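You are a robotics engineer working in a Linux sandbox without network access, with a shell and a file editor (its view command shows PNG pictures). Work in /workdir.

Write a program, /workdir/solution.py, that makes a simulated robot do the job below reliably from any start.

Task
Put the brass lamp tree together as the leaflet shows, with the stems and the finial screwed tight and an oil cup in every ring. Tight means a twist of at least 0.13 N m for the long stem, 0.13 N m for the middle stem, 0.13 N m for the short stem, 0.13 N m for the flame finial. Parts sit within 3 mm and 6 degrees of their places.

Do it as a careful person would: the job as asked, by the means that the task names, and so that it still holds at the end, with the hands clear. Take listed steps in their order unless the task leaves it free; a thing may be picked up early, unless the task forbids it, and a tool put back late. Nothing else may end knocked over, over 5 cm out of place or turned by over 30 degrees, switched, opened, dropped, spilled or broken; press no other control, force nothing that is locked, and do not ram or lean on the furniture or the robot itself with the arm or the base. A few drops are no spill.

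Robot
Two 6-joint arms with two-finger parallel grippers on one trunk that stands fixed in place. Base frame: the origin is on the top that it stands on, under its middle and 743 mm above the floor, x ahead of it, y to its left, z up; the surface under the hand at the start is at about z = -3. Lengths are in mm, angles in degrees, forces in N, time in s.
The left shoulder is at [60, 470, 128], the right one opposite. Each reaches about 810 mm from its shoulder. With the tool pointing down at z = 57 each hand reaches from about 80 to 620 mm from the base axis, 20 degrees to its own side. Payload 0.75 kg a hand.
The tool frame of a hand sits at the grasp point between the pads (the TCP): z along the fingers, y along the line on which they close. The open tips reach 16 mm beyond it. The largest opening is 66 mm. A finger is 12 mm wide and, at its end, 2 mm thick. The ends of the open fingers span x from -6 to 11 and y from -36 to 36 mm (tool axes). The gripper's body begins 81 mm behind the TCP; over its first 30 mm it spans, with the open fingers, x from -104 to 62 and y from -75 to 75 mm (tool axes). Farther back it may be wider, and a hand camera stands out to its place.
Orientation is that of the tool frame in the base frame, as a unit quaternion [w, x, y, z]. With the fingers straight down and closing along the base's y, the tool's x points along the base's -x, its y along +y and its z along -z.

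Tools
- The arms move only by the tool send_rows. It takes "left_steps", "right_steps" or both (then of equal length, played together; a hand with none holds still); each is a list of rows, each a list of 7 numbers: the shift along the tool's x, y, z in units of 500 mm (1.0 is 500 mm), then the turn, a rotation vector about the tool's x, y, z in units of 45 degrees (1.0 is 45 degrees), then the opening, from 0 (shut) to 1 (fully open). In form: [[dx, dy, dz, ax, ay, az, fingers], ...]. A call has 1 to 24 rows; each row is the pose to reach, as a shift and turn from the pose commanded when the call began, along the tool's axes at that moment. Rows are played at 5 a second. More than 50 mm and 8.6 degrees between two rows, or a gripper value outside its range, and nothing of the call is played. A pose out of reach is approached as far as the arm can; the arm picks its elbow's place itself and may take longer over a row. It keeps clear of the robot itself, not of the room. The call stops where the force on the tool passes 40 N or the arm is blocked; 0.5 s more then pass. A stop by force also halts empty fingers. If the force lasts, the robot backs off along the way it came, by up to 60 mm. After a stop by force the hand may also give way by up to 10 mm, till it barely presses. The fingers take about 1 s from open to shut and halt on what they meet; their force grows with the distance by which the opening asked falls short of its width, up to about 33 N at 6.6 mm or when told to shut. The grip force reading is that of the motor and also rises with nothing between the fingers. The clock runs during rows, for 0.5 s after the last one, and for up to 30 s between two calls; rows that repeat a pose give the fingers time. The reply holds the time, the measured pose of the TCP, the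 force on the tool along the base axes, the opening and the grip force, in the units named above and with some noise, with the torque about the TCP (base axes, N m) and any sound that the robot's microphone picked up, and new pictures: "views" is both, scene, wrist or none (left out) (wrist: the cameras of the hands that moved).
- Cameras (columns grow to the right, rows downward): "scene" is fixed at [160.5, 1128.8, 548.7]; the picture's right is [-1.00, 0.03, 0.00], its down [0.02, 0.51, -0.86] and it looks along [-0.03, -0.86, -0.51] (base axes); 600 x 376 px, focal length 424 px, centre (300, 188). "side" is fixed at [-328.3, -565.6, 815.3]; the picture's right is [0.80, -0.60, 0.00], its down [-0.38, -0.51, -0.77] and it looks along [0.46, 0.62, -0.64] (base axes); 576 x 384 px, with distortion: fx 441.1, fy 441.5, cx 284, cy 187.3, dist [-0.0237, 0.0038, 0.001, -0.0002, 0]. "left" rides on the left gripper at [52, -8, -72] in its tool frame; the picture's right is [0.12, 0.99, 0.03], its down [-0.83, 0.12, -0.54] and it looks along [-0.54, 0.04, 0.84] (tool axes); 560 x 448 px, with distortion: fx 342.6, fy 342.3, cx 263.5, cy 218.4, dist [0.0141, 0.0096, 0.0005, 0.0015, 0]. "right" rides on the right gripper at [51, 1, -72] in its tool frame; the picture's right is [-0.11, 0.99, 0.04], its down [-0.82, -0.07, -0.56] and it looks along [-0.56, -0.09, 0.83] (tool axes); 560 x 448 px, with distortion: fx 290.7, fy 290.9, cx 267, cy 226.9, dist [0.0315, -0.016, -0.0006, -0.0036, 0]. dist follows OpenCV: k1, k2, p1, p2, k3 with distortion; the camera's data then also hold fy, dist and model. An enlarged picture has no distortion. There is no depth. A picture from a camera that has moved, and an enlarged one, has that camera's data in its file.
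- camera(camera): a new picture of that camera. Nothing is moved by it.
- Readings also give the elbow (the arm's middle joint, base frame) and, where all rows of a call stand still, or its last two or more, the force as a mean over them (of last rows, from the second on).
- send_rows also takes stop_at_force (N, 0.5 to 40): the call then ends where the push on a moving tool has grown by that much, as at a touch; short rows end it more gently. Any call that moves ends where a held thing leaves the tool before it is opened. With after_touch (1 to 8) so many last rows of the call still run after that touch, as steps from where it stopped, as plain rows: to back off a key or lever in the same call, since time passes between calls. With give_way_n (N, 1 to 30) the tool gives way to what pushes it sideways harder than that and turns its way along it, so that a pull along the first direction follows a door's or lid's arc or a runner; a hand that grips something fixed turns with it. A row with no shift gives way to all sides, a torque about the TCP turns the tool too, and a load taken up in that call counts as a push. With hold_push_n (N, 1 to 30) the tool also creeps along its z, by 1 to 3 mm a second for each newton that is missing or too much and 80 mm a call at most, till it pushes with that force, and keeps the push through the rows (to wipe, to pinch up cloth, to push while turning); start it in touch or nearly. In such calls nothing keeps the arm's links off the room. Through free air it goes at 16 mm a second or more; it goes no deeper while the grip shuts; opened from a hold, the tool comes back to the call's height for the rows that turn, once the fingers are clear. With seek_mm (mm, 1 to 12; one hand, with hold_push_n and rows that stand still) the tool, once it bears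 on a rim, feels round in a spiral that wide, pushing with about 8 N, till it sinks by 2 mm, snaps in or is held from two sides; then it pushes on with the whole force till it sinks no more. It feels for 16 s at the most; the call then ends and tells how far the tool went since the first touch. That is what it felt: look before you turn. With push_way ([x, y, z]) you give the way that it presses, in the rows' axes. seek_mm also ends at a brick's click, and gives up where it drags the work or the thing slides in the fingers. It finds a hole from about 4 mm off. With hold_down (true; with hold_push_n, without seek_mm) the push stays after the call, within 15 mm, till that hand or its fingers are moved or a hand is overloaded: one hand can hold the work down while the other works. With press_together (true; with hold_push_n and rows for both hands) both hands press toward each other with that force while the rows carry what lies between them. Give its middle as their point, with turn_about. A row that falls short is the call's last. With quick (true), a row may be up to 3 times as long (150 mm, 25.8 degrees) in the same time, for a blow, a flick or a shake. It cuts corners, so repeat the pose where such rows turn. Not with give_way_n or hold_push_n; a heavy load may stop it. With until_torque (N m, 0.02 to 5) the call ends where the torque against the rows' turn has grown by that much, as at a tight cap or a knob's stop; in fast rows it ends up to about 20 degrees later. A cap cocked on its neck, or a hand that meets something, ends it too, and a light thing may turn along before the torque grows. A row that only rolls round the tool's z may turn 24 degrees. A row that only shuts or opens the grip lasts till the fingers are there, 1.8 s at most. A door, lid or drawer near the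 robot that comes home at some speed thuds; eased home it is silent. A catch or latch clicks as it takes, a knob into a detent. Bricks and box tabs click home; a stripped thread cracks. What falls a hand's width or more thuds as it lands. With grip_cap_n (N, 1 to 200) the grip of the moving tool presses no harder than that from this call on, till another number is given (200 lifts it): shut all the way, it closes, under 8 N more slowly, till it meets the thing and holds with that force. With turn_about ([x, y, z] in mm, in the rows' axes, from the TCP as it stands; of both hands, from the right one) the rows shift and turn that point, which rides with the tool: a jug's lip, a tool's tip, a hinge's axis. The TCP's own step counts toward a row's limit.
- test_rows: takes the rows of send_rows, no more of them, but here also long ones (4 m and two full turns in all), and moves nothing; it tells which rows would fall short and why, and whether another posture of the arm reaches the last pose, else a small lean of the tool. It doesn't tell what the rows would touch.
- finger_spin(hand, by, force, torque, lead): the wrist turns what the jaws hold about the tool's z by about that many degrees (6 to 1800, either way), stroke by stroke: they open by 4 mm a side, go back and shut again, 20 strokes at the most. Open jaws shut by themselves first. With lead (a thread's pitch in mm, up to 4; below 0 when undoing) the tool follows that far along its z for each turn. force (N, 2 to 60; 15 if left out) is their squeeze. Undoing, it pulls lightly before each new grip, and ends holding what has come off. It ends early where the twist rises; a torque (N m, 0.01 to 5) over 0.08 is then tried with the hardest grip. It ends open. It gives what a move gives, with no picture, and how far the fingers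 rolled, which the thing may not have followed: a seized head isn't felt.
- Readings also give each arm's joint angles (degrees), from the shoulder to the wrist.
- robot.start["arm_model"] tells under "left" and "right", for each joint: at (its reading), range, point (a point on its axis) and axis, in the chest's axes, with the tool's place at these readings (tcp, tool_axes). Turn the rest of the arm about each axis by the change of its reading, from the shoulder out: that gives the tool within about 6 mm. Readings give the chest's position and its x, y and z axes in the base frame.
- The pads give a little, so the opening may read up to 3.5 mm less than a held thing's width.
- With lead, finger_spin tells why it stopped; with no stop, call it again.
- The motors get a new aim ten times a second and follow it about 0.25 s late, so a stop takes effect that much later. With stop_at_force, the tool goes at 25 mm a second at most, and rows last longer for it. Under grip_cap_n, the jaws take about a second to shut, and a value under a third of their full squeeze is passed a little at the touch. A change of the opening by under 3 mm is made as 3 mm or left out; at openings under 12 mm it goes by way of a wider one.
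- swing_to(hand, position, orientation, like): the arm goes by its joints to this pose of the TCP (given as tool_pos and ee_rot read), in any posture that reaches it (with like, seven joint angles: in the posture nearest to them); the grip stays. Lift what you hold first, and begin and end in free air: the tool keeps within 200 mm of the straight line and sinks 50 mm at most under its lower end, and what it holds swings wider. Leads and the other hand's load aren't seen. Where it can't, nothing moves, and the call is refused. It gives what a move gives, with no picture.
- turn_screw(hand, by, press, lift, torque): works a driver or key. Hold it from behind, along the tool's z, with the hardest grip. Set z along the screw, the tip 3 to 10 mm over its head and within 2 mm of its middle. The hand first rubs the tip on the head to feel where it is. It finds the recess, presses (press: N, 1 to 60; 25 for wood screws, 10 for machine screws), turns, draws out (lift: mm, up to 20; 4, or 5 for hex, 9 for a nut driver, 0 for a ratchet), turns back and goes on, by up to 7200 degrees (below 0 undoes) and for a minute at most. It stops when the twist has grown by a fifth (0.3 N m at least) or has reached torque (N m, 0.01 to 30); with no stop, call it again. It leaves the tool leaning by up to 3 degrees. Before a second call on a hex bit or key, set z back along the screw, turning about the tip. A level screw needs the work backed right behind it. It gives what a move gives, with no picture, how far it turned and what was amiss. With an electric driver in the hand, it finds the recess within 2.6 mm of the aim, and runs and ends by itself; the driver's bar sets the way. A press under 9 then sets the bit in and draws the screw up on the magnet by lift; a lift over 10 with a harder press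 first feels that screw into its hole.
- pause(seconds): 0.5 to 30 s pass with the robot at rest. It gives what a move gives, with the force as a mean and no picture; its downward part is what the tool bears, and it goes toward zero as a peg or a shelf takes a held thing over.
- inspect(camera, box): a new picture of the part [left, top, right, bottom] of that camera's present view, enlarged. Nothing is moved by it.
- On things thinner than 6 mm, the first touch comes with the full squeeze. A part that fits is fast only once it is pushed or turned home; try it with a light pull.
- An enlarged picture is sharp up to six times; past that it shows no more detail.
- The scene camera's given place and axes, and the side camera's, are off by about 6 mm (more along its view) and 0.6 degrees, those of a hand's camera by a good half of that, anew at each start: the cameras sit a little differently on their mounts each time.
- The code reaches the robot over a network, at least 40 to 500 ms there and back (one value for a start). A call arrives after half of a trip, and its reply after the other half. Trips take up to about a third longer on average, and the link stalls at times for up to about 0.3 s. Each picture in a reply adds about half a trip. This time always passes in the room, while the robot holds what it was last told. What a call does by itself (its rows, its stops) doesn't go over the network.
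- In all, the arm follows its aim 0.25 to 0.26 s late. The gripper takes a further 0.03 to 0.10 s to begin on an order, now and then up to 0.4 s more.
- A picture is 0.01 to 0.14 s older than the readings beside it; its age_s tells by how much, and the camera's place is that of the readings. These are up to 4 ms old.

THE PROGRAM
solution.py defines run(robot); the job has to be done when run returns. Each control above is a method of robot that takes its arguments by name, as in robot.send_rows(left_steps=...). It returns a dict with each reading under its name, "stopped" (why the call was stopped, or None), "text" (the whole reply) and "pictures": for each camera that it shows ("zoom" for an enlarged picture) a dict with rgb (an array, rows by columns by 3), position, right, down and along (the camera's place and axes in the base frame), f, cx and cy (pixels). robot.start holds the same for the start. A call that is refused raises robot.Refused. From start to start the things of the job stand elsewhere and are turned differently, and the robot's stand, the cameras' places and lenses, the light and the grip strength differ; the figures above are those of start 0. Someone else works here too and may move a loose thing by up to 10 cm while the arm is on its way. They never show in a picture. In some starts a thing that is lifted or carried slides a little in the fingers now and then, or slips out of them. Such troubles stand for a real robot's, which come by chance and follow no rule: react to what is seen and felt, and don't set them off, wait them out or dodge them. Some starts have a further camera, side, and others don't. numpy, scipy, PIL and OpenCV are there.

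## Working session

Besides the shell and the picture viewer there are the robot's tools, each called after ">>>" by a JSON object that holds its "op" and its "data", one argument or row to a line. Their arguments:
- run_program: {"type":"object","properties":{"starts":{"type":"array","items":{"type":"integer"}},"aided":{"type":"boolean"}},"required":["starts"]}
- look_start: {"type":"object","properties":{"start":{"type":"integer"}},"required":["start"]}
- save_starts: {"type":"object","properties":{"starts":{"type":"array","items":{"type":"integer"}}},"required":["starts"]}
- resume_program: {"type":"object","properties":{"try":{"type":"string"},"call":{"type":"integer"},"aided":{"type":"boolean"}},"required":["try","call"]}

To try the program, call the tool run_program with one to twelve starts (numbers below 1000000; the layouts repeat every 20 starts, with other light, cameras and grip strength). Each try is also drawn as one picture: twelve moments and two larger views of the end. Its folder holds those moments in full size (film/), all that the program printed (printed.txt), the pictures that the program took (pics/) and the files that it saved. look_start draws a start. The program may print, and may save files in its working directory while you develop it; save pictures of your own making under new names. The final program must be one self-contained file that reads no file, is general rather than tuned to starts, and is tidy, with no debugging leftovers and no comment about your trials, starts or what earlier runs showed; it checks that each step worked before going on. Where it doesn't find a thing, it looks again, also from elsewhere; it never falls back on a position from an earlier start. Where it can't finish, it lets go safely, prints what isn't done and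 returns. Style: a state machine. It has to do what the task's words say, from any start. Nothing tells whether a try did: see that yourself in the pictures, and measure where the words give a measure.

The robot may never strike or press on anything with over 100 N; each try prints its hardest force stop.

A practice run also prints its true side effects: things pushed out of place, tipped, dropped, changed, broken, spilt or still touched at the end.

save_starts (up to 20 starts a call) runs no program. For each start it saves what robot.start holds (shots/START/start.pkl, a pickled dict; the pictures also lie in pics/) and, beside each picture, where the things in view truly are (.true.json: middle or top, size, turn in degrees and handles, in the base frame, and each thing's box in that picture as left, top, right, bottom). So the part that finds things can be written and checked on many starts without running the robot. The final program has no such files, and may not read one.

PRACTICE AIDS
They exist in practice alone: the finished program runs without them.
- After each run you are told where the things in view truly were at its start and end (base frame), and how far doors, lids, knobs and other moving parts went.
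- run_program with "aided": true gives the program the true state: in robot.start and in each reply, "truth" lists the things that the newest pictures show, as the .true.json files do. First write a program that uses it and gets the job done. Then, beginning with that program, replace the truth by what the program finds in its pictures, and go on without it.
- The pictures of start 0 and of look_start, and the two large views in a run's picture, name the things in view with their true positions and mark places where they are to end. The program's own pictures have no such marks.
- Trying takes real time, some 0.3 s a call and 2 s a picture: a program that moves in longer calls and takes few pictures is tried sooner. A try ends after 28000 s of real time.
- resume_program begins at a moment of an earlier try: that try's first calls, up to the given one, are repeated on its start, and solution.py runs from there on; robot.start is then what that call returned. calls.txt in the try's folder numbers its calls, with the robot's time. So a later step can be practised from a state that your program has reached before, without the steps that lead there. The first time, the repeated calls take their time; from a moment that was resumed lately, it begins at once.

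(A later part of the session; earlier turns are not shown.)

```bash
cd /workdir && cat src/a_geom.py src/b_parts.py src/c_vision.py
```

```text
import collections
import itertools
import re

import cv2
import numpy as np
from scipy.sparse.csgraph import dijkstra
from scipy.spatial.transform import Rotation

# --------------------------------------------------------------------------------------
# Geometry: poses are 4 x 4 matrices, lengths in mm, angles in degrees
# --------------------------------------------------------------------------------------

UP = np.array([0.0, 0.0, 1.0])
norm = np.linalg.norm


def rot(vector):
    """Rotation matrix of a rotation vector."""
    return cv2.Rodrigues(np.radians(np.asarray(vector, float)))[0]


def rotvec(matrix):
    return Rotation.from_matrix(matrix[:3, :3]).as_rotvec(degrees=True)


def rx(angle):
    return rot([angle, 0, 0])


def ry(angle):
    return rot([0, angle, 0])


def rz(angle):
    return rot([0, 0, angle])


def pose(position=(0, 0, 0), rotation=None):
    result = np.eye(4)
    result[:3, 3] = position
    if rotation is not None:
        result[:3, :3] = rotation
    return result


def inverse(frame):
    return pose(-frame[:3, :3].T @ frame[:3, 3], frame[:3, :3].T)


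def apply(frame, points):
    return np.asarray(points, float) @ frame[:3, :3].T + frame[:3, 3]


def shifted(frame, shift):
    return pose(frame[:3, 3] + shift, frame[:3, :3])


def unit(vector):
    return np.asarray(vector, float) / max(norm(vector), 1e-9)


def wrap(angle, period=360.0):
    return (angle + period / 2) % period - period / 2


def heading(vector):
    return float(np.degrees(np.arctan2(vector[1], vector[0])))


def direction(angle):
    return rz(angle)[:, 0]


def angle_between(a, b):
    return float(np.degrees(np.arccos(np.clip(unit(a) @ unit(b), -1, 1))))


def turn_onto(a, b):
    """The shortest rotation that takes direction a to direction b."""
    return rot(unit(np.cross(a, b)) * angle_between(a, b))


def circle(radius, z=0.0, centre=(0.0, 0.0), count=48):
    angles = np.linspace(0, 2 * np.pi, count, endpoint=False)
    return np.column_stack([centre[0] + radius * np.cos(angles),
                            centre[1] + radius * np.sin(angles), np.full(count, float(z))])


def nudged(frame, change):
    """The frame shifted by change[:3] and turned about its own origin by change[3:]."""
    return pose(frame[:3, 3] + change[:3], rot(change[3:]) @ frame[:3, :3])


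def stretched(frame, factor):
    return pose(frame[:3, 3] * factor, frame[:3, :3])


def placed(frame, pieces, scale=1.0):
    return [apply(frame, piece * scale) for piece in pieces]


# --------------------------------------------------------------------------------------
# The parts of the kit at their nominal size; each stands on z = 0 of its own frame
# --------------------------------------------------------------------------------------


def turned(profile, centre=(0.0, 0.0)):
    """Convex slices of the round body with this (radius, height) profile."""
    return [np.vstack([circle(*low, centre), circle(*high, centre)])
            for low, high in zip(profile, profile[1:]) if high[1] > low[1]]


class Part:
    """Convex pieces give the outline; rims are the sharp circles that show from above."""

    def __init__(self, name, pieces, rims, seat, count=1, tilts=(0,), rings=()):
        self.name, self.pieces, self.rims = name, pieces, rims
        self.seat = seat        # height of the face that carries the next part
        self.count = count
        self.tilts = tilts      # how it can rest on the table
        self.rings = rings      # middles of the rings of a cross
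        self.points = np.vstack(pieces)
        self.height = self.points[:, 2].max()
        self.radius = norm(self.points[:, :2], axis=1).max()


def round_part(name, profile, rims, seat, **more):
    return Part(name, turned(profile), [circle(*rim) for rim in rims], seat, **more)


def cross_part(name, reach, ring, bore, hub=14.42, height=10.5):
    rings = [direction(90 * k) * reach for k in range(4)]
    pieces = turned([(hub, 0), (hub, height)])
    rims = [circle(hub, height), circle(4.5, height)]
    bar = np.array([(x, side * y, z) for x in (hub - 2, reach - ring + 2) for side in (-1, 1)
                    for y, z in ((2.4, 0.2), (3.8, 1.6), (3.8, 9), (2.4, 10.4))])
    for k, middle in enumerate(rings):
        pieces += turned([(ring, 0), (ring, height)], middle) + [bar @ rz(90 * k).T]
        rims += [circle(ring, height, middle), circle(bore, height, middle)]
    return Part(name, pieces, rims, height, rings=rings)


def studded_part(name, profile, top, rims=(), **more):
    seat = profile[-1][1]
    stud = [(4.1, seat), (4.1, top - 1.3), (2.8, top)]
    return round_part(name, profile + stud, [profile[-1], *rims], seat, **more)


FOOT = studded_part("foot", [(69.7, 0), (69.7, 6.8), (58, 9), (35, 20), (19.9, 32), (19.9, 35.3)], 75.6,
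                    [(69.7, 6.8)])
DISH = round_part("drip dish", [(45.8, 0), (58.45, 14.6)],
                  [(58.45, 14.6), (57.05, 14.6), (11.45, 14.7), (4.55, 14.7)], 14.8)
COLLAR = round_part("collar", [(11.5, 0), (17.6, 3.4), (18.6, 7.6), (17.6, 11.4), (11.2, 14.8)],
                    [(4.55, 14.8)], 14.8)
CROWN = round_part("crown dish", [(16.2, 0), (28.85, 10.1)],
                   [(28.85, 10.1), (27.35, 10.1), (11.3, 10.2), (4.55, 10.2)], 10.4)
LARGE_CROSS = cross_part("large cross", 84.3, 14.45, 10.83)
SMALL_CROSS = cross_part("small cross", 52.9, 12.37, 8.73)
LARGE_CUP = round_part("large cup", [(10.45, 0), (10.45, 7.2), (14.6, 7.2), (22.23, 15.4), (22.23, 25)],
                       [(22.23, 25), (20.7, 25)], 7.2, count=4)
SMALL_CUP = round_part("small cup", [(8.4, 0), (8.4, 7.2), (12.5, 7.2), (17.93, 15.2), (17.93, 25.1)],
                       [(17.93, 25.1), (16.38, 25.1)], 7.2, count=4)
LONG_STEM = studded_part("long stem", [(15.8, 0), (15.8, 9.6), (11.7, 14.8), (16.7, 34.1), (10.65, 59),
                                       (14.65, 63.5), (14.65, 67.5)], 89, tilts=(93.7, 0))
MIDDLE_STEM = studded_part("middle stem", [(14.7, 0), (14.7, 9.6), (10.6, 14.7), (15.4, 28.6), (9.55, 46.4),
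                                           (13.6, 50.8), (13.6, 54.8)], 76.3, tilts=(94.7, 0))
SHORT_STEM = studded_part("short stem", [(13.75, 0), (13.75, 9.6), (10.3, 14), (13.5, 22.5), (8.8, 32.3),
                                         (12.55, 35.9), (12.55, 40)], 61.6, tilts=(96.8, 0))
FINIAL = round_part("finial", [(10.5, 0), (10.5, 9.5), (7.6, 14.7), (12.4, 23.7), (10.8, 28.7), (4.5, 40.5),
                               (1, 49.5)], [], 49.5, tilts=(83.7, 0))
KIT = [FOOT, DISH, COLLAR, LONG_STEM, LARGE_CROSS, LARGE_CUP, MIDDLE_STEM, SMALL_CROSS, SMALL_CUP,
       SHORT_STEM, CROWN, FINIAL]
LEAFLET = [part for part in KIT for _ in range(part.count)]     # the order in which they go together
CUPS = (LARGE_CUP, SMALL_CUP)

PAD = np.array([3.5, 0.0, 11.0])     # the middle of the pads in the tool's frame
ON_AXIS = PAD * UP

# Where the pads take each part: the height on it, its width there, and how far the tool may lean.
Grip = collections.namedtuple("Grip", "height width lean pad", defaults=[PAD])
GRIPS = {FOOT: Grip(44, 8, 10), DISH: Grip(9.5, 23, 40), COLLAR: Grip(7.6, 37, 50), CROWN: Grip(8.5, 22.6, 30),
         LARGE_CROSS: Grip(6.5, 29, 20), SMALL_CROSS: Grip(6.5, 29, 20),
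         LARGE_CUP: Grip(20, 44.5, 50), SMALL_CUP: Grip(20, 36, 50),
         LONG_STEM: Grip(34, 33.4, 50), MIDDLE_STEM: Grip(28.6, 31, 50), SHORT_STEM: Grip(22.5, 27, 50),
         FINIAL: Grip(23.7, 25, 50)}
# The same for screwing, with the part on the axis of the wrist.
SCREWED = {LONG_STEM: Grip(61, 29.3, 0, ON_AXIS), MIDDLE_STEM: Grip(48, 27.2, 0, ON_AXIS),
           SHORT_STEM: Grip(34, 25, 0, ON_AXIS), FINIAL: Grip(19, 25, 0, ON_AXIS)}


def fingers(opening):
    """The two fingers as convex pieces in the tool's frame."""
    sections = ((15.8, (-1.4, 8.5), (-0.2, 1.5)), (-45, (-23, 21.2), (5.8, 27)))
    corners = np.array([(x, opening / 2 + y, z) for z, xs, ys in sections for x in xs for y in ys])
    return [corners * [1, side, 1] for side in (-1, 1)]


def hand_balls(opening, camera):
    """Balls (x, y, z, radius) that fill the hand, in the tool's frame."""
    finger = [(3.5, 1, 9, 4), (2, 3, 0, 7), (1, 6, -11, 9), (-7, 10, -25, 11), (8, 10, -25, 11),
              (-13, 15, -45, 14), (12, 15, -45, 14), (-16, 14, -68, 17), (18, 14, -68, 17)]
    body = [(0, y, -90, 22) for y in (-60, -30, 0, 30, 60)] + [
        (*camera, 19), (30, 0, -92, 18), (0, 0, -125, 40), (0, 0, -160, 38), (0, 0, -200, 44),
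        (-50, 0, -131, 22), (-80, 0, -123, 31), (-100, 0, -119, 31)]
    return np.array([(x, side * (y + opening / 2), z, r) for x, y, z, r in finger for side in (-1, 1)] + body)


# --------------------------------------------------------------------------------------
# Pictures: brass blobs, and the fit of a part's outline and rims to the edges in a picture
# --------------------------------------------------------------------------------------

BRASS = 0.2     # least redness of brass; the table and the robot have less


class View:
    """One picture and its lens. Points are in the camera's frame."""

    def __init__(self, picture):
        self.focal = np.array([picture["f"], picture.get("fy", picture["f"])])
        self.centre = np.array([picture["cx"], picture["cy"]]) - 0.5
        self.distortion = np.array(picture.get("dist", np.zeros(5)), float)
        axes = np.column_stack([picture["right"], picture["down"], picture["along"]])
        self.given = pose(picture["position"], Rotation.from_matrix(axes).as_matrix())
        self.image = cv2.GaussianBlur(np.asarray(picture["rgb"], np.float32), (0, 0), 0.9)
        red, blue = self.image[..., 0], self.image[..., 2]
        self.redness = (red - blue) / (red + blue + 12)
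        self.size = np.array(red.shape[::-1])
        self.hidden = np.zeros(red.shape, bool)

    def project(self, points):
        x, y = (points[:, :2] / np.maximum(points[:, 2:], 5.0)).T
        k1, k2, p1, p2, k3 = self.distortion
        r = np.minimum(x * x + y * y, 2.0)
        gain = 1 + r * (k1 + r * (k2 + r * k3))
        return self.centre + self.focal * np.column_stack([
            x * gain + 2 * p1 * x * y + p2 * (r + 2 * x * x),
            y * gain + 2 * p2 * x * y + p1 * (r + 2 * y * y)])

    def rays(self, pixels):
        flat = (np.asarray(pixels, float).reshape(-1, 1, 2) - self.centre) / self.focal
        flat = cv2.undistortPoints(flat, np.eye(3), self.distortion).reshape(-1, 2)
        return np.column_stack([flat, np.ones(len(flat))])

    def shows(self, pixels, border=3):
        inside = ((pixels > border) & (pixels < self.size - 1 - border)).all(axis=1)
        columns, rows = np.clip(np.rint(pixels), 0, self.size - 1).astype(int).T
        return inside & ~self.hidden[rows, columns]

    def paint(self, pieces, margin=0):
        """Mask of the pixels that these convex pieces cover."""
        mask = np.zeros(self.hidden.shape, np.uint8)
        for piece in pieces:
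            if piece[:, 2].max() > 10:
                hull = cv2.convexHull(np.rint(self.project(piece) * 8).astype(np.int32))
                cv2.fillConvexPoly(mask, hull, 1, shift=3)
        return cv2.dilate(mask, np.ones((2 * margin + 1,) * 2, np.uint8)) > 0

    def blobs(self, least):
        """Masks of the patches of brass, holes filled, the largest first."""
        red, green = self.image[..., 0], self.image[..., 1]
        brass = ((self.redness > BRASS) | ((red > 200) & (red > 0.93 * green))) & ~self.hidden
        brass = cv2.morphologyEx(brass.astype(np.uint8), cv2.MORPH_CLOSE, np.ones((3, 3), np.uint8))
        borders = cv2.findContours(brass, cv2.RETR_EXTERNAL, cv2.CHAIN_APPROX_SIMPLE)[0]
        borders = sorted((b for b in borders if cv2.contourArea(b) > least), key=cv2.contourArea)
        return [cv2.drawContours(np.zeros_like(brass), [b], 0, 1, -1) > 0 for b in reversed(borders)]

    def edges(self, pixels, normals, outline, reach):
        """All edges that cross the normals: whose normal, how far along it, and how clear."""
        steps = np.arange(-reach - 3, reach + 3.1, 0.5)
        grid = (pixels[:, None] + steps[:, None] * normals[:, None]).astype(np.float32)
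        along = (normals[:, None, ::-1] * [1.5, -1.5]).astype(np.float32)
        one, two = (cv2.remap(self.image, grid + side, None, cv2.INTER_LINEAR,
                              borderMode=cv2.BORDER_REPLICATE) for side in (along, -along))
        colours = (one + two) / 2
        level = colours.mean(axis=2)[:, 5:-5] + 25
        slope = norm(colours[:, 6:-4] - colours[:, 4:-6], axis=2)
        skew = norm(one - two, axis=2)[:, 6:-6] / 3
        before, here, after = slope[:, :-2], slope[:, 1:-1], slope[:, 2:]
        contrast = here / level[:, 1:-1]
        peaks = np.nonzero((here >= before) & (here > after) & (contrast > 0.03) & (here > 2 * skew))
        redness = (colours[..., 0] - colours[..., 2]) / (colours[..., 0] + colours[..., 2] + 12)
        leaves_brass = np.clip(np.minimum(redness[:, :-12], 1.5 * BRASS) - redness[:, 12:], 0, 0.25)
        strengths = (contrast / (contrast + 0.08) + 3 * outline[:, None] * leaves_brass)[peaks]
        fine = 0.25 * (before - after)[peaks] / (before - 2 * here + after)[peaks]
        return peaks[0], steps[6:-6][peaks[1]] + fine, strengths


def contour(view, part, frame, count=300):
    """What shows of a part's outline and rims: points, pixels, normals and rim numbers (0: outline)."""
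    shapes = part.pieces + [rim for rim in part.rims if rim[0, 2] < inverse(frame)[2, 3]]
    points = apply(frame, np.vstack(shapes))
    pixels = view.project(points)
    first = np.cumsum([0] + [len(shape) for shape in shapes])
    hulls = [a + cv2.convexHull(pixels[a:b].astype(np.float32), returnPoints=False)[:, 0]
             for a, b in zip(first, first[1:])]
    start, end = np.concatenate(hulls), np.concatenate([np.roll(hull, -1) for hull in hulls])
    bounds = np.cumsum([0] + [len(hull) for hull in hulls])
    sides = bounds[:len(part.pieces) + 1]
    way = pixels[end] - pixels[start]
    length = norm(way, axis=1) + 1e-9
    normals = way[:, ::-1] * [1, -1] / length[:, None]
    run = np.concatenate([[0], np.cumsum(length)])
    spacing = max(3.0, run[-1] / (2 * count))
    marks = np.arange(0.01, run[-1], spacing)
    side = np.searchsorted(run, marks) - 1
    share = ((marks - run[side]) / length[side])[:, None]
    samples = points[start[side]] * (1 - share) + points[end[side]] * share
    spots = view.project(samples)
    walls = slice(0, sides[-1])
    beyond = (spots + 0.4 * normals[side]) @ normals[walls].T - (normals * pixels[start]).sum(1)[walls]
    covered = np.maximum.reduceat(beyond, sides[:-1], axis=1) < 0.1
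    rim = np.searchsorted(bounds[len(part.pieces):], side, side="right")
    tops = np.array([piece[:, 2].max() for piece in part.pieces])
    lower = ((samples - frame[:3, 3]) @ frame[:3, 2])[:, None] < tops - 0.5
    keep = ~(covered & ((rim == 0)[:, None] | lower)).any(axis=1) & view.shows(spots)
    return samples[keep], spots[keep], normals[side][keep], rim[keep]


def slide(view, part, frame, distance):
    """The frame moved across the line of sight to where the contour meets the most edges."""
    _, pixels, normals, _ = contour(view, part, frame, count=200)
    reach = distance * view.focal[0] / frame[2, 3]
    step = max(1.0, reach / 22)
    small = cv2.resize(view.image, None, fx=1 / step, fy=1 / step, interpolation=cv2.INTER_AREA)
    small = np.log(cv2.GaussianBlur(small, (0, 0), 0.6) + 25)
    slope = cv2.Sobel(small, -1, 1, 0) + 1j * cv2.Sobel(small, -1, 0, 1)
    grain = (slope ** 2).sum(axis=2)
    span = int(reach / step) + 1
    grain = np.pad(grain / (np.abs(grain) + 0.25), span + 1)
    columns, rows = np.rint((pixels + 0.5) / step + 0.5).astype(int).T
    score = np.zeros((2 * span + 1,) * 2)
    for row, column, turn in zip(rows, columns, (normals @ [1, -1j]) ** 2):
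        score += (grain[row:row + 2 * span + 1, column:column + 2 * span + 1] * turn).real
    shifts = np.stack(np.meshgrid(*[np.arange(-span, span + 1)] * 2), axis=2).reshape(-1, 2)
    best = np.argmax(score.ravel() * (1 - 0.15 * (shifts ** 2).sum(axis=1) / span ** 2))
    return shifted(frame, [*(shifts[best] * step * frame[2, 3] / view.focal), 0])


Match = collections.namedtuple("Match", "frame information quality")


def fit(view, part, frame, reaches=(14, 8, 3), spread=(5, 5, 5, 3, 3, 3)):
    """Refine a part's frame on the picture's edges; quality is the share of its contour found."""
    prior = np.diag(1 / np.square(spread, dtype=float))
    dice = np.random.default_rng(0)
    moved = np.zeros(6)
    for reach in reaches:
        points, pixels, normals, rim = contour(view, part, frame)
        rows, offsets, strengths = view.edges(pixels, normals, rim == 0, reach) if len(points) else ((),) * 3
        if len(rows) < 20:
            return Match(frame, prior, 0.0)
        push = np.column_stack([normals, -(normals * points[:, :2]).sum(axis=1) / points[:, 2]])
        push *= view.focal[0] / points[:, 2:]
        slopes = np.hstack([push, np.radians(np.cross(points - frame[:3, 3], push))])[rows]
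        shares = np.bincount(rim)[rim] ** -0.5
        shares /= shares.sum()
        votes, width = 100 * strengths * shares[rows], 0.9 + reach / 12
        picks = dice.choice(len(rows), (800, 6), p=votes / votes.sum())
        drawn = slopes[picks].transpose(0, 2, 1)
        changes = np.linalg.solve(drawn @ slopes[picks] + prior,
                                  drawn @ offsets[picks][..., None] - (prior @ moved)[:, None])[..., 0]
        changes[0] = 0
        scores = np.exp(-((changes @ slopes.T - offsets) / width).clip(-4, 4) ** 2 / 2) @ votes
        change = changes[np.argmax(scores - (changes + moved) ** 2 @ prior.diagonal() / 2)]
        for _ in range(5):
            weights = votes * np.exp(-((offsets - slopes @ change) / width) ** 2 / 2) / width ** 2
            information = slopes.T @ (slopes * weights[:, None])
            change = np.linalg.solve(information + prior, slopes.T @ (weights * offsets) - prior @ moved)
        frame, moved = nudged(frame, change), moved + change
    found = np.unique(rows[np.abs(offsets - slopes @ change) < 1.3])
    return Match(frame, information, float(shares[found].sum()))
```

```bash
cd /workdir && cat src/d_model.py src/e_arm.py
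```

```text
# --------------------------------------------------------------------------------------
# The arms' geometry, and the errors in it that the pictures reveal
# --------------------------------------------------------------------------------------

LINKS = np.array([[0, 0, 0], [0, 0, 0], [59.5, 0, 299.95], [299.95, 0, 0], [0, 0, 0], [0, 0, 0]])
AXES = np.array([[0, 0, 1], [0, 1, 0], [0, 1, 0], [1, 0, 0], [0, 1, 0], [1, 0, 0]], float)
ZERO = np.array([0, 0, 90, 0, 0, 0])
HAND_LENGTH = 199.63
LIMITS = np.array([[-175, -104, 2, -175, -105, -175], [175, 70, 178, 175, 126, 175]], float)
MASSES = (1.0, 1.0, 0.8)    # at the elbow, at the wrist and half way along the hand

# How large the errors may be: joint offsets, give under load, shift and turn of the camera.
ERROR_SPREAD = np.array([1.5, 1, 1, 5, 2, 2.5, 1e-3, .2, .2, .7, .7, 1e-3, .4, .4, .5, .3, .3, .3])


class Linkage:
    """One arm. Joint angles q are those of the motors; the links truly stand a little off."""

    def __init__(self, side, start):
        self.side = side
        self.signs = np.array([-1, 1, 1, -1, 1, -1]) if side == "left" else np.ones(6)
        self.shoulder = np.array([60.0, -470.0 * self.signs[0], 128.0])
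        self.errors = np.zeros(len(ERROR_SPREAD))
        self.lens = View(start["pictures"][side])
        self.given_mount = inverse(self.read_tool(start)) @ self.lens.given
        self.mount, self.mount_quality = self.given_mount, 0.6
        self.check_mount(self.lens, start[side + "_grip_width"])

    def check_mount(self, view, opening):
        """Find where the camera truly sits from how the fingertips look in its picture."""
        tool = inverse(self.given_mount)
        tips = list(itertools.product((-14, 20), (-opening / 2 - 12, opening / 2 + 12), (-10, 30)))
        view.hidden = ~view.paint([apply(tool, tips)])
        match = fit(view, Part("fingers", fingers(opening), [], 0), tool, (30, 12, 5, 3), (3, 3, 4, .2, .2, .2))
        if match.quality > self.mount_quality:
            self.mount, self.mount_quality = inverse(match.frame), match.quality

    def read_tool(self, reply):
        w, x, y, z = reply[self.side + "_ee_rot"]
        return pose(reply[self.side + "_tool_pos"], Rotation.from_quat([x, y, z, w]).as_matrix())

    def read_joints(self, reply):
        rough = np.delete(reply[self.side + "_joint angles"], 2) * self.signs
        return self.nearest(self.read_tool(reply), rough)

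    def links(self, angles):
        """The frames of the six links and of the tool."""
        frames = [pose(self.shoulder)]
        for link, axis, angle in zip(LINKS, AXES, angles - ZERO):
            frames.append(frames[-1] @ pose(link, rot(axis * angle)))
        return np.array(frames[1:] + [frames[-1] @ pose([HAND_LENGTH, 0, 0], ry(90))])

    def pivots(self, frames):
        """A point on each joint's axis, and the axes."""
        return frames[:6, :3, 3], np.einsum("nij,nj->ni", frames[:6, :3, :3], AXES)

    def loads(self, q):
        """The moment of the arm's weight about each joint, in arbitrary units."""
        frames = self.links(q)
        origins, axes = self.pivots(frames)
        centres = np.array([origins[2], origins[3], (origins[3] + frames[6, :3, 3]) / 2])
        beyond = np.array(MASSES) * (np.arange(6)[:, None] < [2, 3, 6])
        lever = (beyond[..., None] * (centres - origins[:, None])).sum(axis=1)
        return (lever[:, 0] * axes[:, 1] - lever[:, 1] * axes[:, 0]) / 540

    def bent(self, q):
        return q + self.errors[:6] + self.errors[6:12] * self.loads(q)

    def tool(self, q):
        return self.links(self.bent(q))[6]

    def eye(self):
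        """The camera in the tool's frame."""
        return pose(self.errors[12:15], rot(self.errors[15:])) @ self.mount

    def postures(self, tool):
        """Angles of the ideal links that give this tool pose: one set for each bend of the wrist."""
        wrist = tool[:3, 3] - HAND_LENGTH * tool[:3, 2] - self.shoulder
        upper, fore, span = norm(LINKS[2]), norm(LINKS[3]), norm(wrist)
        if not 50 < span < upper + fore:
            return []
        crank = heading(LINKS[2, [2, 0]])
        rise = np.degrees(np.arccos((upper ** 2 + span ** 2 - fore ** 2) / (2 * upper * span)))
        bend = np.degrees(np.arccos((upper ** 2 + fore ** 2 - span ** 2) / (2 * upper * fore)))
        arm = [heading(wrist), angle_between(wrist, UP) - rise - crank, 180 - bend + crank]
        rest = (rz(arm[0]) @ ry(arm[1] + arm[2] - 90)).T @ tool[:3, :3] @ ry(-90)
        return [np.array(arm + [heading([-way * rest[2, 0], way * rest[1, 0]]),
                                way * angle_between(rest[:, 0], AXES[3]),
                                heading(way * rest[0, [2, 1]])]) for way in (1, -1)]

    def nearest(self, tool, like):
        return min(self.postures(tool), key=lambda q: norm(q - like), default=like)

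    def unbent(self, angles):
        q = angles - self.errors[:6]
        return q + angles - self.bent(q)


class Thing:
    """A loose part. On the table, place holds its x, y and heading; on anything else, perch is its frame."""

    def __init__(self, part, tilt, place, perch=None):
        self.part, self.tilt, self.place, self.perch = part, tilt, np.array(place, float), perch
        self.score = 1.0


def thing_at(part, frame, perched=False):
    tilt = min(part.tilts, key=lambda angle: abs(angle - angle_between(frame[:3, 2], UP)))
    yaw = heading(frame[:3, 2] if tilt % 180 else frame[:3, 0])
    return Thing(part, tilt, [*frame[:2, 3], yaw], frame if perched else None)


Sighting = collections.namedtuple("Sighting", "linkage q loads thing frame information")


def mismatch(part, expected, seen):
    """Shift and turn from one frame to another; a round part's spin does not count."""
    if part.rings:
        turn = rotvec(seen[:3, :3] @ expected[:3, :3].T)
    else:
        turn = np.degrees(np.cross(expected[:3, 2], seen[:3, 2]))
    return np.concatenate([seen[:3, 3] - expected[:3, 3], turn])


def trust(match):
    """The weight of a match, allowing for what the edges themselves cannot tell."""
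    sight = match.frame[:3, 3]
    doubt = np.diag([0.1 + 0.001 * norm(sight)] * 3 + [0.25] * 3) ** 2
    doubt[:3, :3] += np.outer(sight, sight) * 0.003 ** 2
    return np.linalg.inv(doubt + np.linalg.inv(match.information / 3 + np.eye(6) * 1e-4))


class Calibration:
    """Adjusts the arms' errors, the table's height, the kit's size and the things' places."""

    def __init__(self, linkages):
        self.linkages = linkages
        self.table, self.scale = -4.0, 0.96
        self.sightings = []
        self.start = self.values()
        self.spread = np.concatenate([ERROR_SPREAD, ERROR_SPREAD, [6.0, 0.06]])

    def values(self):
        return np.concatenate([arm.errors for arm in self.linkages] + [[self.table, self.scale]])

    def frame_of(self, thing):
        if thing.perch is not None:
            return thing.perch
        x, y, yaw = thing.place
        turn = rz(yaw) @ ry(thing.tilt)
        return pose([x, y, self.table - self.scale * (thing.part.points @ turn[2]).min()], turn)

    def to_camera(self, camera, frame):
        """Where a part of nominal size would have to be to look the same."""
        return stretched(inverse(camera) @ frame, 1 / self.scale)

    def add(self, linkage, q, thing, match):
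        self.sightings.append(Sighting(linkage, q, linkage.loads(q), thing, match.frame, trust(match)))

    def linearise(self, sighting):
        """What is left unexplained of a sighting, and its slopes by the values and the place."""
        arm, thing = sighting.linkage, sighting.thing
        frames = arm.links(sighting.q + arm.errors[:6] + arm.errors[6:12] * sighting.loads)
        camera, frame = frames[6] @ arm.eye(), self.frame_of(thing)
        expected, back = self.to_camera(camera, frame), camera[:3, :3].T
        origins, axes = arm.pivots(frames)
        origins, axes = np.vstack([origins, [frames[6, :3, 3]] * 3]), np.vstack([axes, frames[6, :3, :3].T])
        turns = -np.vstack([back @ np.radians(np.cross(axes, frame[:3, 3] - origins)).T / self.scale,
                            back @ axes.T])
        shift = np.eye(6, 3) @ back / self.scale
        own = np.hstack([turns[:, :6], turns[:, :6] * sighting.loads, -shift @ axes[6:].T, turns[:, 6:]])
        by_scale = shift @ (camera[:3, 3] - [*thing.place[:2], self.table]) / self.scale
        by_values = np.column_stack([own * (arm is other) for other in self.linkages] + [shift[:, 2], by_scale])
        by_yaw = mismatch(thing.part, expected, nudged(expected, np.concatenate([[0, 0, 0], back[:, 2]])))
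        return mismatch(thing.part, expected, sighting.frame), by_values, np.column_stack([shift[:, :2], by_yaw])

    def adjust(self, widths=(40, 6, 4)):
        things = list(dict.fromkeys(sighting.thing for sighting in self.sightings))
        size = len(self.spread)
        for width in widths:
            normal = np.diag(np.concatenate([self.spread ** -2, np.full(3 * len(things), 1e-4)]))
            pull = np.concatenate([(self.start - self.values()) / self.spread ** 2, np.zeros(3 * len(things))])
            for sighting in self.sightings:
                left, by_values, by_place = self.linearise(sighting)
                slopes = np.hstack([by_values, by_place])
                weight = sighting.information / (1 + left @ sighting.information @ left / width ** 2)
                used = np.r_[:size, size + 3 * things.index(sighting.thing) + np.arange(3)]
                normal[np.ix_(used, used)] += slopes.T @ weight @ slopes
                pull[used] += slopes.T @ weight @ left
            change = np.linalg.solve(normal, pull)
            for arm, step in zip(self.linkages, change[:size - 2].reshape(2, -1)):
                arm.errors += step
            self.table, self.scale = self.table + change[size - 2], self.scale + change[size - 1]
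            for thing, step in zip(things, change[size:].reshape(-1, 3)):
                thing.place += step


# --------------------------------------------------------------------------------------
# Moving an arm whose joints sag and stick
# --------------------------------------------------------------------------------------

OPEN = 66.0
WRIST, SHOULDER_AND_WRIST = [3, 4], [1, 3, 4]
SAG = np.array([0, 0.6, 0.54, 5.7, 2.3, 0])             # degrees for each unit of load
FRICTION = np.array([0.27, 0.12, 0.1, 0.04, 0.04, 0.3])  # degrees that a moving joint trails
LOAD_FRICTION = np.array([0, 0.32, 0.28, 0, 0, 0])


class Trouble(Exception):
    """A step did not go as it should."""


Load = collections.namedtuple("Load", "part frame")


class Arm(Linkage):
    """q is where the joints are, aim is where the present command is meant to hold them."""

    def __init__(self, robot, side):
        super().__init__(side, robot.start)
        self.robot = robot
        self.way = np.zeros(6)
        self.opening = OPEN
        self.load = None
        self.take(robot.start)

    def take(self, reply):
        self.q = self.aim = self.read_joints(reply)
        self.width = reply[self.side + "_grip_width"]
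        return reply

    def here(self):
        return self.tool(self.q)

    def solve(self, tool):
        """Joint angles that truly put the tool there, or None where it is out of easy reach."""
        for angles in self.postures(tool)[:1]:
            q = self.unbent(angles)
            if np.all(q > LIMITS[0] + [3, 3, 26, 3, 115, 6]) and np.all(q < LIMITS[1] - [3, 3, 6, 3, 3, 6]):
                return q
        return None

    def reach(self, tool):
        q = self.solve(tool)
        if q is None:
            raise Trouble(f"the {self.side} arm cannot reach that far")
        return q

    def command(self, q):
        """The pose to ask for so that the joints come to rest at q."""
        loads = self.loads(q)
        return self.links(q - SAG * loads + (FRICTION + LOAD_FRICTION * np.abs(loads)) * self.way)[6]

    def send(self, poses, **options):
        """Play tool poses that are given relative to the present command."""
        rows = [[*(p[:3, 3] / 500), *(rotvec(p) / 45), self.opening / OPEN] for p in poses]
        return self.take(self.robot.send_rows(**{self.side + "_steps": np.array(rows).tolist()}, **options))

    def follow(self, path, pace=36.0, pressing=False):
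        """Go through these joint angles at so many mm a row."""
        poses, last = [self.command(self.aim)], self.aim
        for q in path:
            self.way = np.sign(np.round(q - last, 2))
            poses += [self.command(p) for p in np.linspace(last, q, 2 + int(np.abs(q - last).max() / 2))]
            last = q
        steps = [inverse(a) @ b for a, b in zip(poses, poses[1:])]
        run = np.cumsum([0] + [max(norm(s[:3, 3]) / pace, norm(rotvec(s)) / 8, 1e-6) for s in steps])
        base, stages = poses[0], np.linspace(0, run[-1], 2 + int(run[-1] / 20))
        for begin, end in zip(stages, stages[1:]):
            rows = np.arange(int(end - begin) + 3)
            speeds = np.minimum(np.minimum(rows, rows[::-1]) + 1, 3)
            marks = np.interp(begin + (end - begin) * np.cumsum(speeds) / speeds.sum(), run, range(len(run)))
            stops = [poses[k] @ pose(share * steps[k][:3, 3], rot(share * rotvec(steps[k])))
                     for k, share in ((int(m), m % 1) for m in marks * (1 - 1e-9))]
            reply = self.send([inverse(base) @ stop for stop in stops + stops[-1:]])
            if reply["stopped"]:
                raise Trouble(f"the {self.side} arm was stopped: {reply['stopped']}")
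            base = stops[-1]
        if pressing:
            self.aim = last

    def line(self, goal, pace=20.0, pressing=False):
        """Take the tool straight to this pose."""
        start = self.tool(self.aim)
        change = np.concatenate([goal[:3, 3] - start[:3, 3], rotvec(goal[:3, :3] @ start[:3, :3].T)])
        count = 1 + int(norm(change) / 15)
        path = [self.solve(nudged(start, change * k / count)) for k in range(1, count)]
        self.follow([q for q in path if q is not None] + [self.reach(goal)], pace, pressing)

    def nudge(self, point, shift, joints):
        """The change of these joints alone that shifts a point of the tool; the others stay stuck."""
        frames = self.links(self.bent(self.aim))
        origins, axes = self.pivots(frames)
        slopes = np.radians(np.cross(axes, apply(frames[6], point) - origins))
        change = np.zeros(6)
        change[joints] = np.linalg.lstsq(slopes[joints].T, shift, rcond=None)[0]
        change[5] = -change @ axes @ axes[5]
        return change

    def settle(self, goal, point, across=0.5, along=1.5):
        """Creep until this point of the tool is where the goal has it. The wrist does the fine part."""
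        for _ in range(8):
            here = self.here()
            error = apply(goal, point) - apply(here, point)
            if abs(error @ here[:3, 2]) > along or norm(error) > 5:
                self.line(goal, 6)
            elif norm(error @ here[:3, :2]) > across:
                self.follow([self.q + self.nudge(point, error, WRIST)])
            else:
                break

    def press(self, point, *shifts):
        """Slow, short moves of a point of the tool that may meet resistance."""
        steps = [self.nudge(point, shift, SHOULDER_AND_WRIST) for shift in shifts]
        self.follow(self.aim + np.cumsum(steps, axis=0), 2, pressing=True)

    def roll(self, angle, step, **options):
        """Roll the wrist to this angle; tells whether it got there."""
        turn = angle - self.q[5]
        calls = 1 + int(abs(turn) / 170)
        rows = [pose(rotation=rz(a)) for a in np.linspace(0, turn / calls, 2 + int(abs(turn) / calls / step))[1:]]
        return not any(self.send(rows, **options)["stopped"] for _ in range(calls))

    def grip(self, opening):
        aim, self.opening = self.aim, min(opening, OPEN)
        self.send([np.eye(4)] * 3)
        self.aim = aim

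    def balls(self, q, opening, load_balls):
        """Balls that fill the arm from the elbow on, with what it carries."""
        frames = self.links(q + self.errors[:6])
        hand = np.vstack([hand_balls(opening, self.mount[:3, 3]), load_balls])
        hand[:, :3] = apply(frames[6], hand[:, :3])
        forearm = np.linspace(frames[2, :3, 3], frames[3, :3, 3], 7, endpoint=False)
        return np.vstack([hand, np.column_stack([forearm, np.full(7, 46)])])

    def picture(self, box=None):
        """A view from the hand's camera, enlarged to the box if one is given, the fingers masked."""
        if box is None:
            view = self.lens = View(self.robot.camera(camera=self.side)["pictures"][self.side])
            if self.mount_quality < 0.9 and self.width > 60 and not self.load:
                self.check_mount(view, self.width)
        else:
            view = View(self.robot.inspect(camera=self.side, box=[int(v) for v in box])["pictures"]["zoom"])
        view.q = self.nearest(view.given @ inverse(self.given_mount), self.q)
        view.hidden = view.paint(placed(inverse(self.eye()), fingers(self.width)), int(view.focal[0] / 150))
        return view

    def camera(self, view):
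        return self.tool(view.q) @ self.eye()
```

```bash
cd /workdir && cat src/f_world.py
```

```text
# --------------------------------------------------------------------------------------
# What is known of the table: the parts on it, the lamp so far, and what else is in the way
# --------------------------------------------------------------------------------------

CELL = 20.0
GROUND = np.stack(np.meshgrid(np.arange(-120, 801, CELL), np.arange(-900, 901, CELL), indexing="ij"), axis=2)
LEVELS = np.arange(0.0, 241, 40)    # ground not seen to be bare may be taken up to the last of these
OWN_GROUND = 170                    # nothing but the robot and the parts stands nearer than this
GOOD = 0.62                         # least score of a match that is believed


def posts(pieces):
    """Upright cylinders (x, y, radius, bottom, top) round these convex pieces."""
    result = np.zeros((len(pieces), 5))
    for row, piece in zip(result, pieces):
        low, high = piece.min(axis=0), piece.max(axis=0)
        row[:2] = (low + high)[:2] / 2
        row[2:] = norm(piece[:, :2] - row[:2], axis=1).max(), low[2], high[2]
    return result


def clearance(balls, cylinders):
    """The least gap between any ball and any cylinder, up to 40 mm."""
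    x, y, radius, bottom, top = cylinders.T
    low, high = (balls[:, :3] - balls[:, 3:]).min(axis=0) - 40, (balls[:, :3] + balls[:, 3:]).max(axis=0) + 40
    near = (x + radius > low[0]) & (x - radius < high[0]) & (y + radius > low[1]) & (y - radius < high[1])
    x, y, radius, bottom, top = cylinders[near & (top > low[2])].T
    beside = np.hypot(balls[:, :1] - x, balls[:, 1:2] - y) - radius
    above = np.maximum(balls[:, 2:3] - top, bottom - balls[:, 2:3])
    gaps = np.where((beside > 0) & (above > 0), np.hypot(beside, above), np.maximum(beside, above))
    return float((gaps - balls[:, 3:]).min(initial=40))


def on_level(view, camera, pixels, height):
    """Where the rays of these pixels meet a level plane."""
    rays = view.rays(pixels) @ camera[:3, :3].T
    return camera[:3, 3] + rays * (height - camera[2, 3]) / np.minimum(rays[:, 2:], -0.05)


def pixels_of(mask, stride=1):
    return np.argwhere(mask[::stride, ::stride])[:, ::-1] * stride


class World(Calibration):
    def __init__(self, robot):
        self.arms = [Arm(robot, "left"), Arm(robot, "right")]
        super().__init__(self.arms)
        self.things = []
        self.lamp = []      # Loads: the parts that are in place, with their frames in the room
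        self.doubts = []    # places of brass that has not been recognised
        self.site = None    # where the lamp is to stand
        self.overviews = []
        self.heights = np.full(GROUND.shape[:2], LEVELS[-1])

    def nearest_arm(self, point):
        return min(self.arms, key=lambda arm: norm(arm.shoulder[:2] - point[:2]))

    def pieces_of(self, part, frame):
        return placed(frame, part.pieces, self.scale)

    def brass(self, but=None):
        """Convex pieces of all the parts whose place is known."""
        loads = self.lamp + [(t.part, self.frame_of(t)) for t in self.things if t is not but]
        return [piece for load in loads for piece in self.pieces_of(*load)]

    def load_balls(self, load):
        if load is None:
            return np.zeros((0, 4))
        points = load.part.points * self.scale
        points = points[np.unique(np.rint(points / 14), axis=0, return_index=True)[1]]
        return np.column_stack([apply(load.frame, points), np.full(len(points), 2.0)])

    def obstacles(self, arm, but=None):
        """Cylinders round everything that this arm must not touch."""
        heights = self.heights * (GROUND[..., 0] > OWN_GROUND)
        walls = heights > cv2.erode(heights, np.ones((3, 3)))
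        ground = [(x, y, CELL / 2, -50, top) for (x, y), top in zip(GROUND[walls], heights[walls])]
        robot = [(0, 0, 47, -50, 55), (0, 0, 38, -50, 110), (-15, 0, 30, -50, 900), (0, 0, 2000, -50, self.table)]
        for each in self.arms:
            robot += [(*each.shoulder[:2], 66, -50, 160), (*each.shoulder[:2], 100, -50, 20)]
            if arm and each is not arm:
                robot += [(x, y, r + 10, z - r, z + r)
                          for x, y, z, r in each.balls(each.q, each.width, self.load_balls(each.load))]
        return np.vstack([np.reshape(ground + robot, (-1, 5)), posts(self.brass(but))])

    def finished_lamp(self):
        """Cylinders round the room that the whole lamp will take."""
        return np.array([(*self.site, *np.multiply(size, self.scale)) for size in ((108, 125, 160), (72, 0, 225))])

    def top(self):
        """Which part of the lamp carries the next one."""
        return max(index for index, load in enumerate(self.lamp) if load.part not in CUPS)

    def correct_lamp(self, index, frame):
        """One part has been seen in this frame: the whole lamp is shifted, a cross is turned with its cups."""
        part, old = self.lamp[index]
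        turn = rz(heading(frame[:3, 0]) - heading(old[:3, 0])) if part.rings else None
        turning, shifting = (pose(frame[:3, 3], each) @ pose(-old[:3, 3]) for each in (turn, None))
        self.lamp = [Load(load.part, (turning if index <= k <= index + 4 else shifting) @ load.frame)
                     for k, load in enumerate(self.lamp)]
        self.site = frame[:2, 3]

    def seats(self):
        """The frames in which the leaflet's next part may go on the lamp."""
        part, (carrier, frame) = LEAFLET[len(self.lamp)], self.lamp[self.top()]
        face = frame[:3, 3] + carrier.seat * self.scale * UP
        if part is SMALL_CROSS:
            large = self.lamp[LEAFLET.index(LARGE_CROSS)].frame
            return [Choice(0, each) for each in spun(pose(face, rz(heading(large[:3, 0]) + 45)), 90)]
        if part not in CUPS:
            return [Choice(0, each) for each in spun(pose(face), 20)]
        filled = [load.frame[:3, 3] - face for load in self.lamp if load.part is part]
        rings = [frame[:3, :3] @ ring * self.scale for ring in carrier.rings]
        rings = [ring for ring in rings if all(norm(ring - cup) > 30 for cup in filled)]
        if len(filled) == 1:    # the loose cross stays level with its cups opposite each other
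            rings = [min(rings, key=lambda ring: ring @ filled[0])]
        return [Choice(0, each) for ring in rings for each in spun(pose(face + ring - part.seat * self.scale * UP), 20)]

    def missing(self):
        present = collections.Counter(each.part for each in self.things + self.lamp)
        return list((collections.Counter(LEAFLET) - present).elements())

    def drop_extras(self):
        """Where there are more of a part than the kit has, the worst matches were something else."""
        for part in KIT:
            alike = sorted((thing for thing in self.things if thing.part is part), key=lambda thing: -thing.score)
            for thing in alike[part.count - sum(load.part is part for load in self.lamp):]:
                self.things.remove(thing)

    def map_ground(self):
        self.heights[:] = LEVELS[-1]
        for arm, view in self.overviews:
            self.carve(view, arm.camera(view))

    def carve(self, view, camera):
        """Whatever shows against the bare table, or lies under a known part, is free."""
        red, green = view.image[..., 0], view.image[..., 1]
        greenness = cv2.blur((green - red) / (green + red + 12), (3, 3))
        parts = view.paint(placed(inverse(camera), self.brass()), 7)
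        bare = cv2.erode(((greenness > 0.045) | parts).astype(np.uint8), np.ones((3, 3))) > 0
        for level in LEVELS:
            points = apply(inverse(camera), np.insert(GROUND.reshape(-1, 2), 2, self.table + level, axis=1))
            pixels = view.project(points)
            free = view.shows(pixels) & (points[:, 2] > 50) & (norm(points, axis=1) < 2 * camera[2, 3])
            free[free] = bare[tuple(np.rint(pixels[free, ::-1]).astype(int).T)]
            self.heights[free.reshape(self.heights.shape) & (self.heights > level)] = level

    def identify(self, view, camera, mask):
        """The part that explains a patch of brass best: score, thing and match."""
        pixels, guesses = pixels_of(mask, 3), []
        for part, tilt in [(part, tilt) for part in KIT for tilt in part.tilts]:
            middle = apply(self.frame_of(Thing(part, tilt, [0, 0, 0])), [0, 0, 0.5 * max(part.seat, 15)])
            ground = on_level(view, camera, pixels, middle[2])
            spots = (ground - ground.mean(axis=0)) @ [1, 1j, 0]
            order = 4 if part.rings else 2
            axis = np.angle((spots ** order).sum(), deg=True) / order
            for yaw in (axis, axis + 180)[:2 if tilt % 180 else 1]:
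                thing = Thing(part, tilt, [*(ground.mean(axis=0) - rz(yaw) @ middle)[:2], yaw])
                frame = self.to_camera(camera, self.frame_of(thing))
                drawn = pixels_of(view.paint(placed(frame, part.pieces)) & ~view.hidden, 3)
                if 0.6 < len(drawn) / len(pixels) < 1.7:
                    seen, meant = (unit(view.rays(p.mean(axis=0))[0]) for p in (pixels, drawn))
                    distance = norm(ground.mean(axis=0) - camera[:3, 3]) / self.scale
                    moved = shifted(frame, distance * (seen * np.sqrt(len(drawn) / len(pixels)) - meant))
                    guesses.append((likeness(view, mask, part, moved, frame), thing, moved, frame))
        results = [(0.0, None, None)]
        for _, thing, moved, frame in sorted(guesses, key=lambda guess: -guess[0])[:4]:
            match = fit(view, thing.part, moved, (30, 18, 12, 8, 3), (20, 20, 20, 5, 5, 5))
            results.append((match.quality * likeness(view, mask, thing.part, match.frame, frame), thing, match))
        return max(results, key=lambda result: result[0])

    def enter(self, arm, view, thing, match):
        """Note a part that has been recognised, as a new one or as one seen before."""
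        for known in self.things:
            if (known.part, known.tilt) == (thing.part, thing.tilt) and norm((known.place - thing.place)[:2]) < 30:
                turn = 90 * round((known.place[2] - thing.place[2]) / 90) if thing.part.rings else 0
                known.score += thing.score / 10
                thing, match = known, match._replace(frame=match.frame @ pose(rotation=rz(turn)))
                break
        else:
            self.things.append(thing)
        self.add(arm, view.q, thing, match)
        self.adjust()

    def scan(self, arm, repeats=2):
        """Look closely at every patch of brass in view that is not known, and at some that are."""
        view = arm.picture()
        for mask in view.blobs(120):
            camera, pixels = arm.camera(view), pixels_of(mask)
            spot = on_level(view, camera, pixels.mean(axis=0), self.table + 12)[0]
            size = np.sqrt(len(pixels)) * apply(inverse(camera), spot)[2] / view.focal[0]
            if not 15 < size < 175 or angle_between(camera[:3, 3] - spot, UP) > 48:
                continue
            known = view.paint(placed(inverse(camera), self.brass()), 4)[mask].mean() > 0.8
            box = np.concatenate([pixels.min(axis=0) - 8, pixels.max(axis=0) + 9]).clip(0, np.tile(view.size, 2))
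            whole = view.shows(pixels_of(cv2.dilate(mask.astype(np.uint8), np.ones((3, 3))))).all()
            if whole and (repeats > 0 or not known):
                repeats -= known
                close = arm.picture(box)
                middle = close.project(view.rays(pixels.mean(axis=0)))[0]
                masks = close.blobs(0.4 * len(pixels) * (close.focal[0] / view.focal[0]) ** 2)
                for patch in sorted(masks, key=lambda m: norm(pixels_of(m, 3).mean(axis=0) - middle))[:1]:
                    score, thing, match = self.identify(close, arm.camera(close), patch)
                    if score > GOOD:
                        thing.score = score
                        self.enter(arm, close, thing, match)
                        known = True
            if not known:
                self.doubts.append(spot)
        self.overviews.append((arm, view))
        if sum(sighting.linkage is arm for sighting in self.sightings) > 1:
            self.carve(view, arm.camera(view))

    def match(self, arm, part, frame, distance, covers=()):
        """Enlarge the place where a part should be, and fit it within this distance of there."""
        guess = self.to_camera(arm.here() @ arm.eye(), frame)
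        pixels = arm.lens.project(apply(guess, part.points))
        margin = 3 + distance * arm.lens.focal[0] / max(guess[2, 3], 50)
        box = np.concatenate([pixels.min(axis=0) - margin, pixels.max(axis=0) + margin])
        box = box.clip(0, np.tile(arm.lens.size, 2))
        if min(box[2:] - box[:2]) < 20:
            raise Trouble(f"the {part.name} is out of the camera's view")
        view = arm.picture(box)
        view.hidden |= view.paint(placed(inverse(arm.camera(view)), covers), int(view.focal[0] / 150))
        return view, fit(view, part, slide(view, part, guess, distance))

    def fused(self, arm, view, part, expected, match, spread):
        """The frame in the room that agrees best with a match and with what was expected."""
        camera = arm.camera(view)
        guess = self.to_camera(camera, expected)
        axes = np.kron(np.eye(2), camera[:3, :3])
        prior = axes.T @ np.diag(1 / np.square(spread, dtype=float)) @ axes
        information = trust(match)
        change = np.linalg.solve(information + prior, information @ mismatch(part, guess, match.frame))
        return camera @ stretched(nudged(guess, change), self.scale)


def likeness(view, mask, part, frame, resting):
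    """How well a part in this frame covers the mask, at about the size it has on the table."""
    drawn = view.paint(placed(frame, part.pieces)) & ~view.hidden
    size = np.log(norm(frame[:3, 3]) / norm(resting[:3, 3]))
    return (drawn & mask).sum() / (drawn | mask).sum() * np.exp(-(size / 0.22) ** 2)
```

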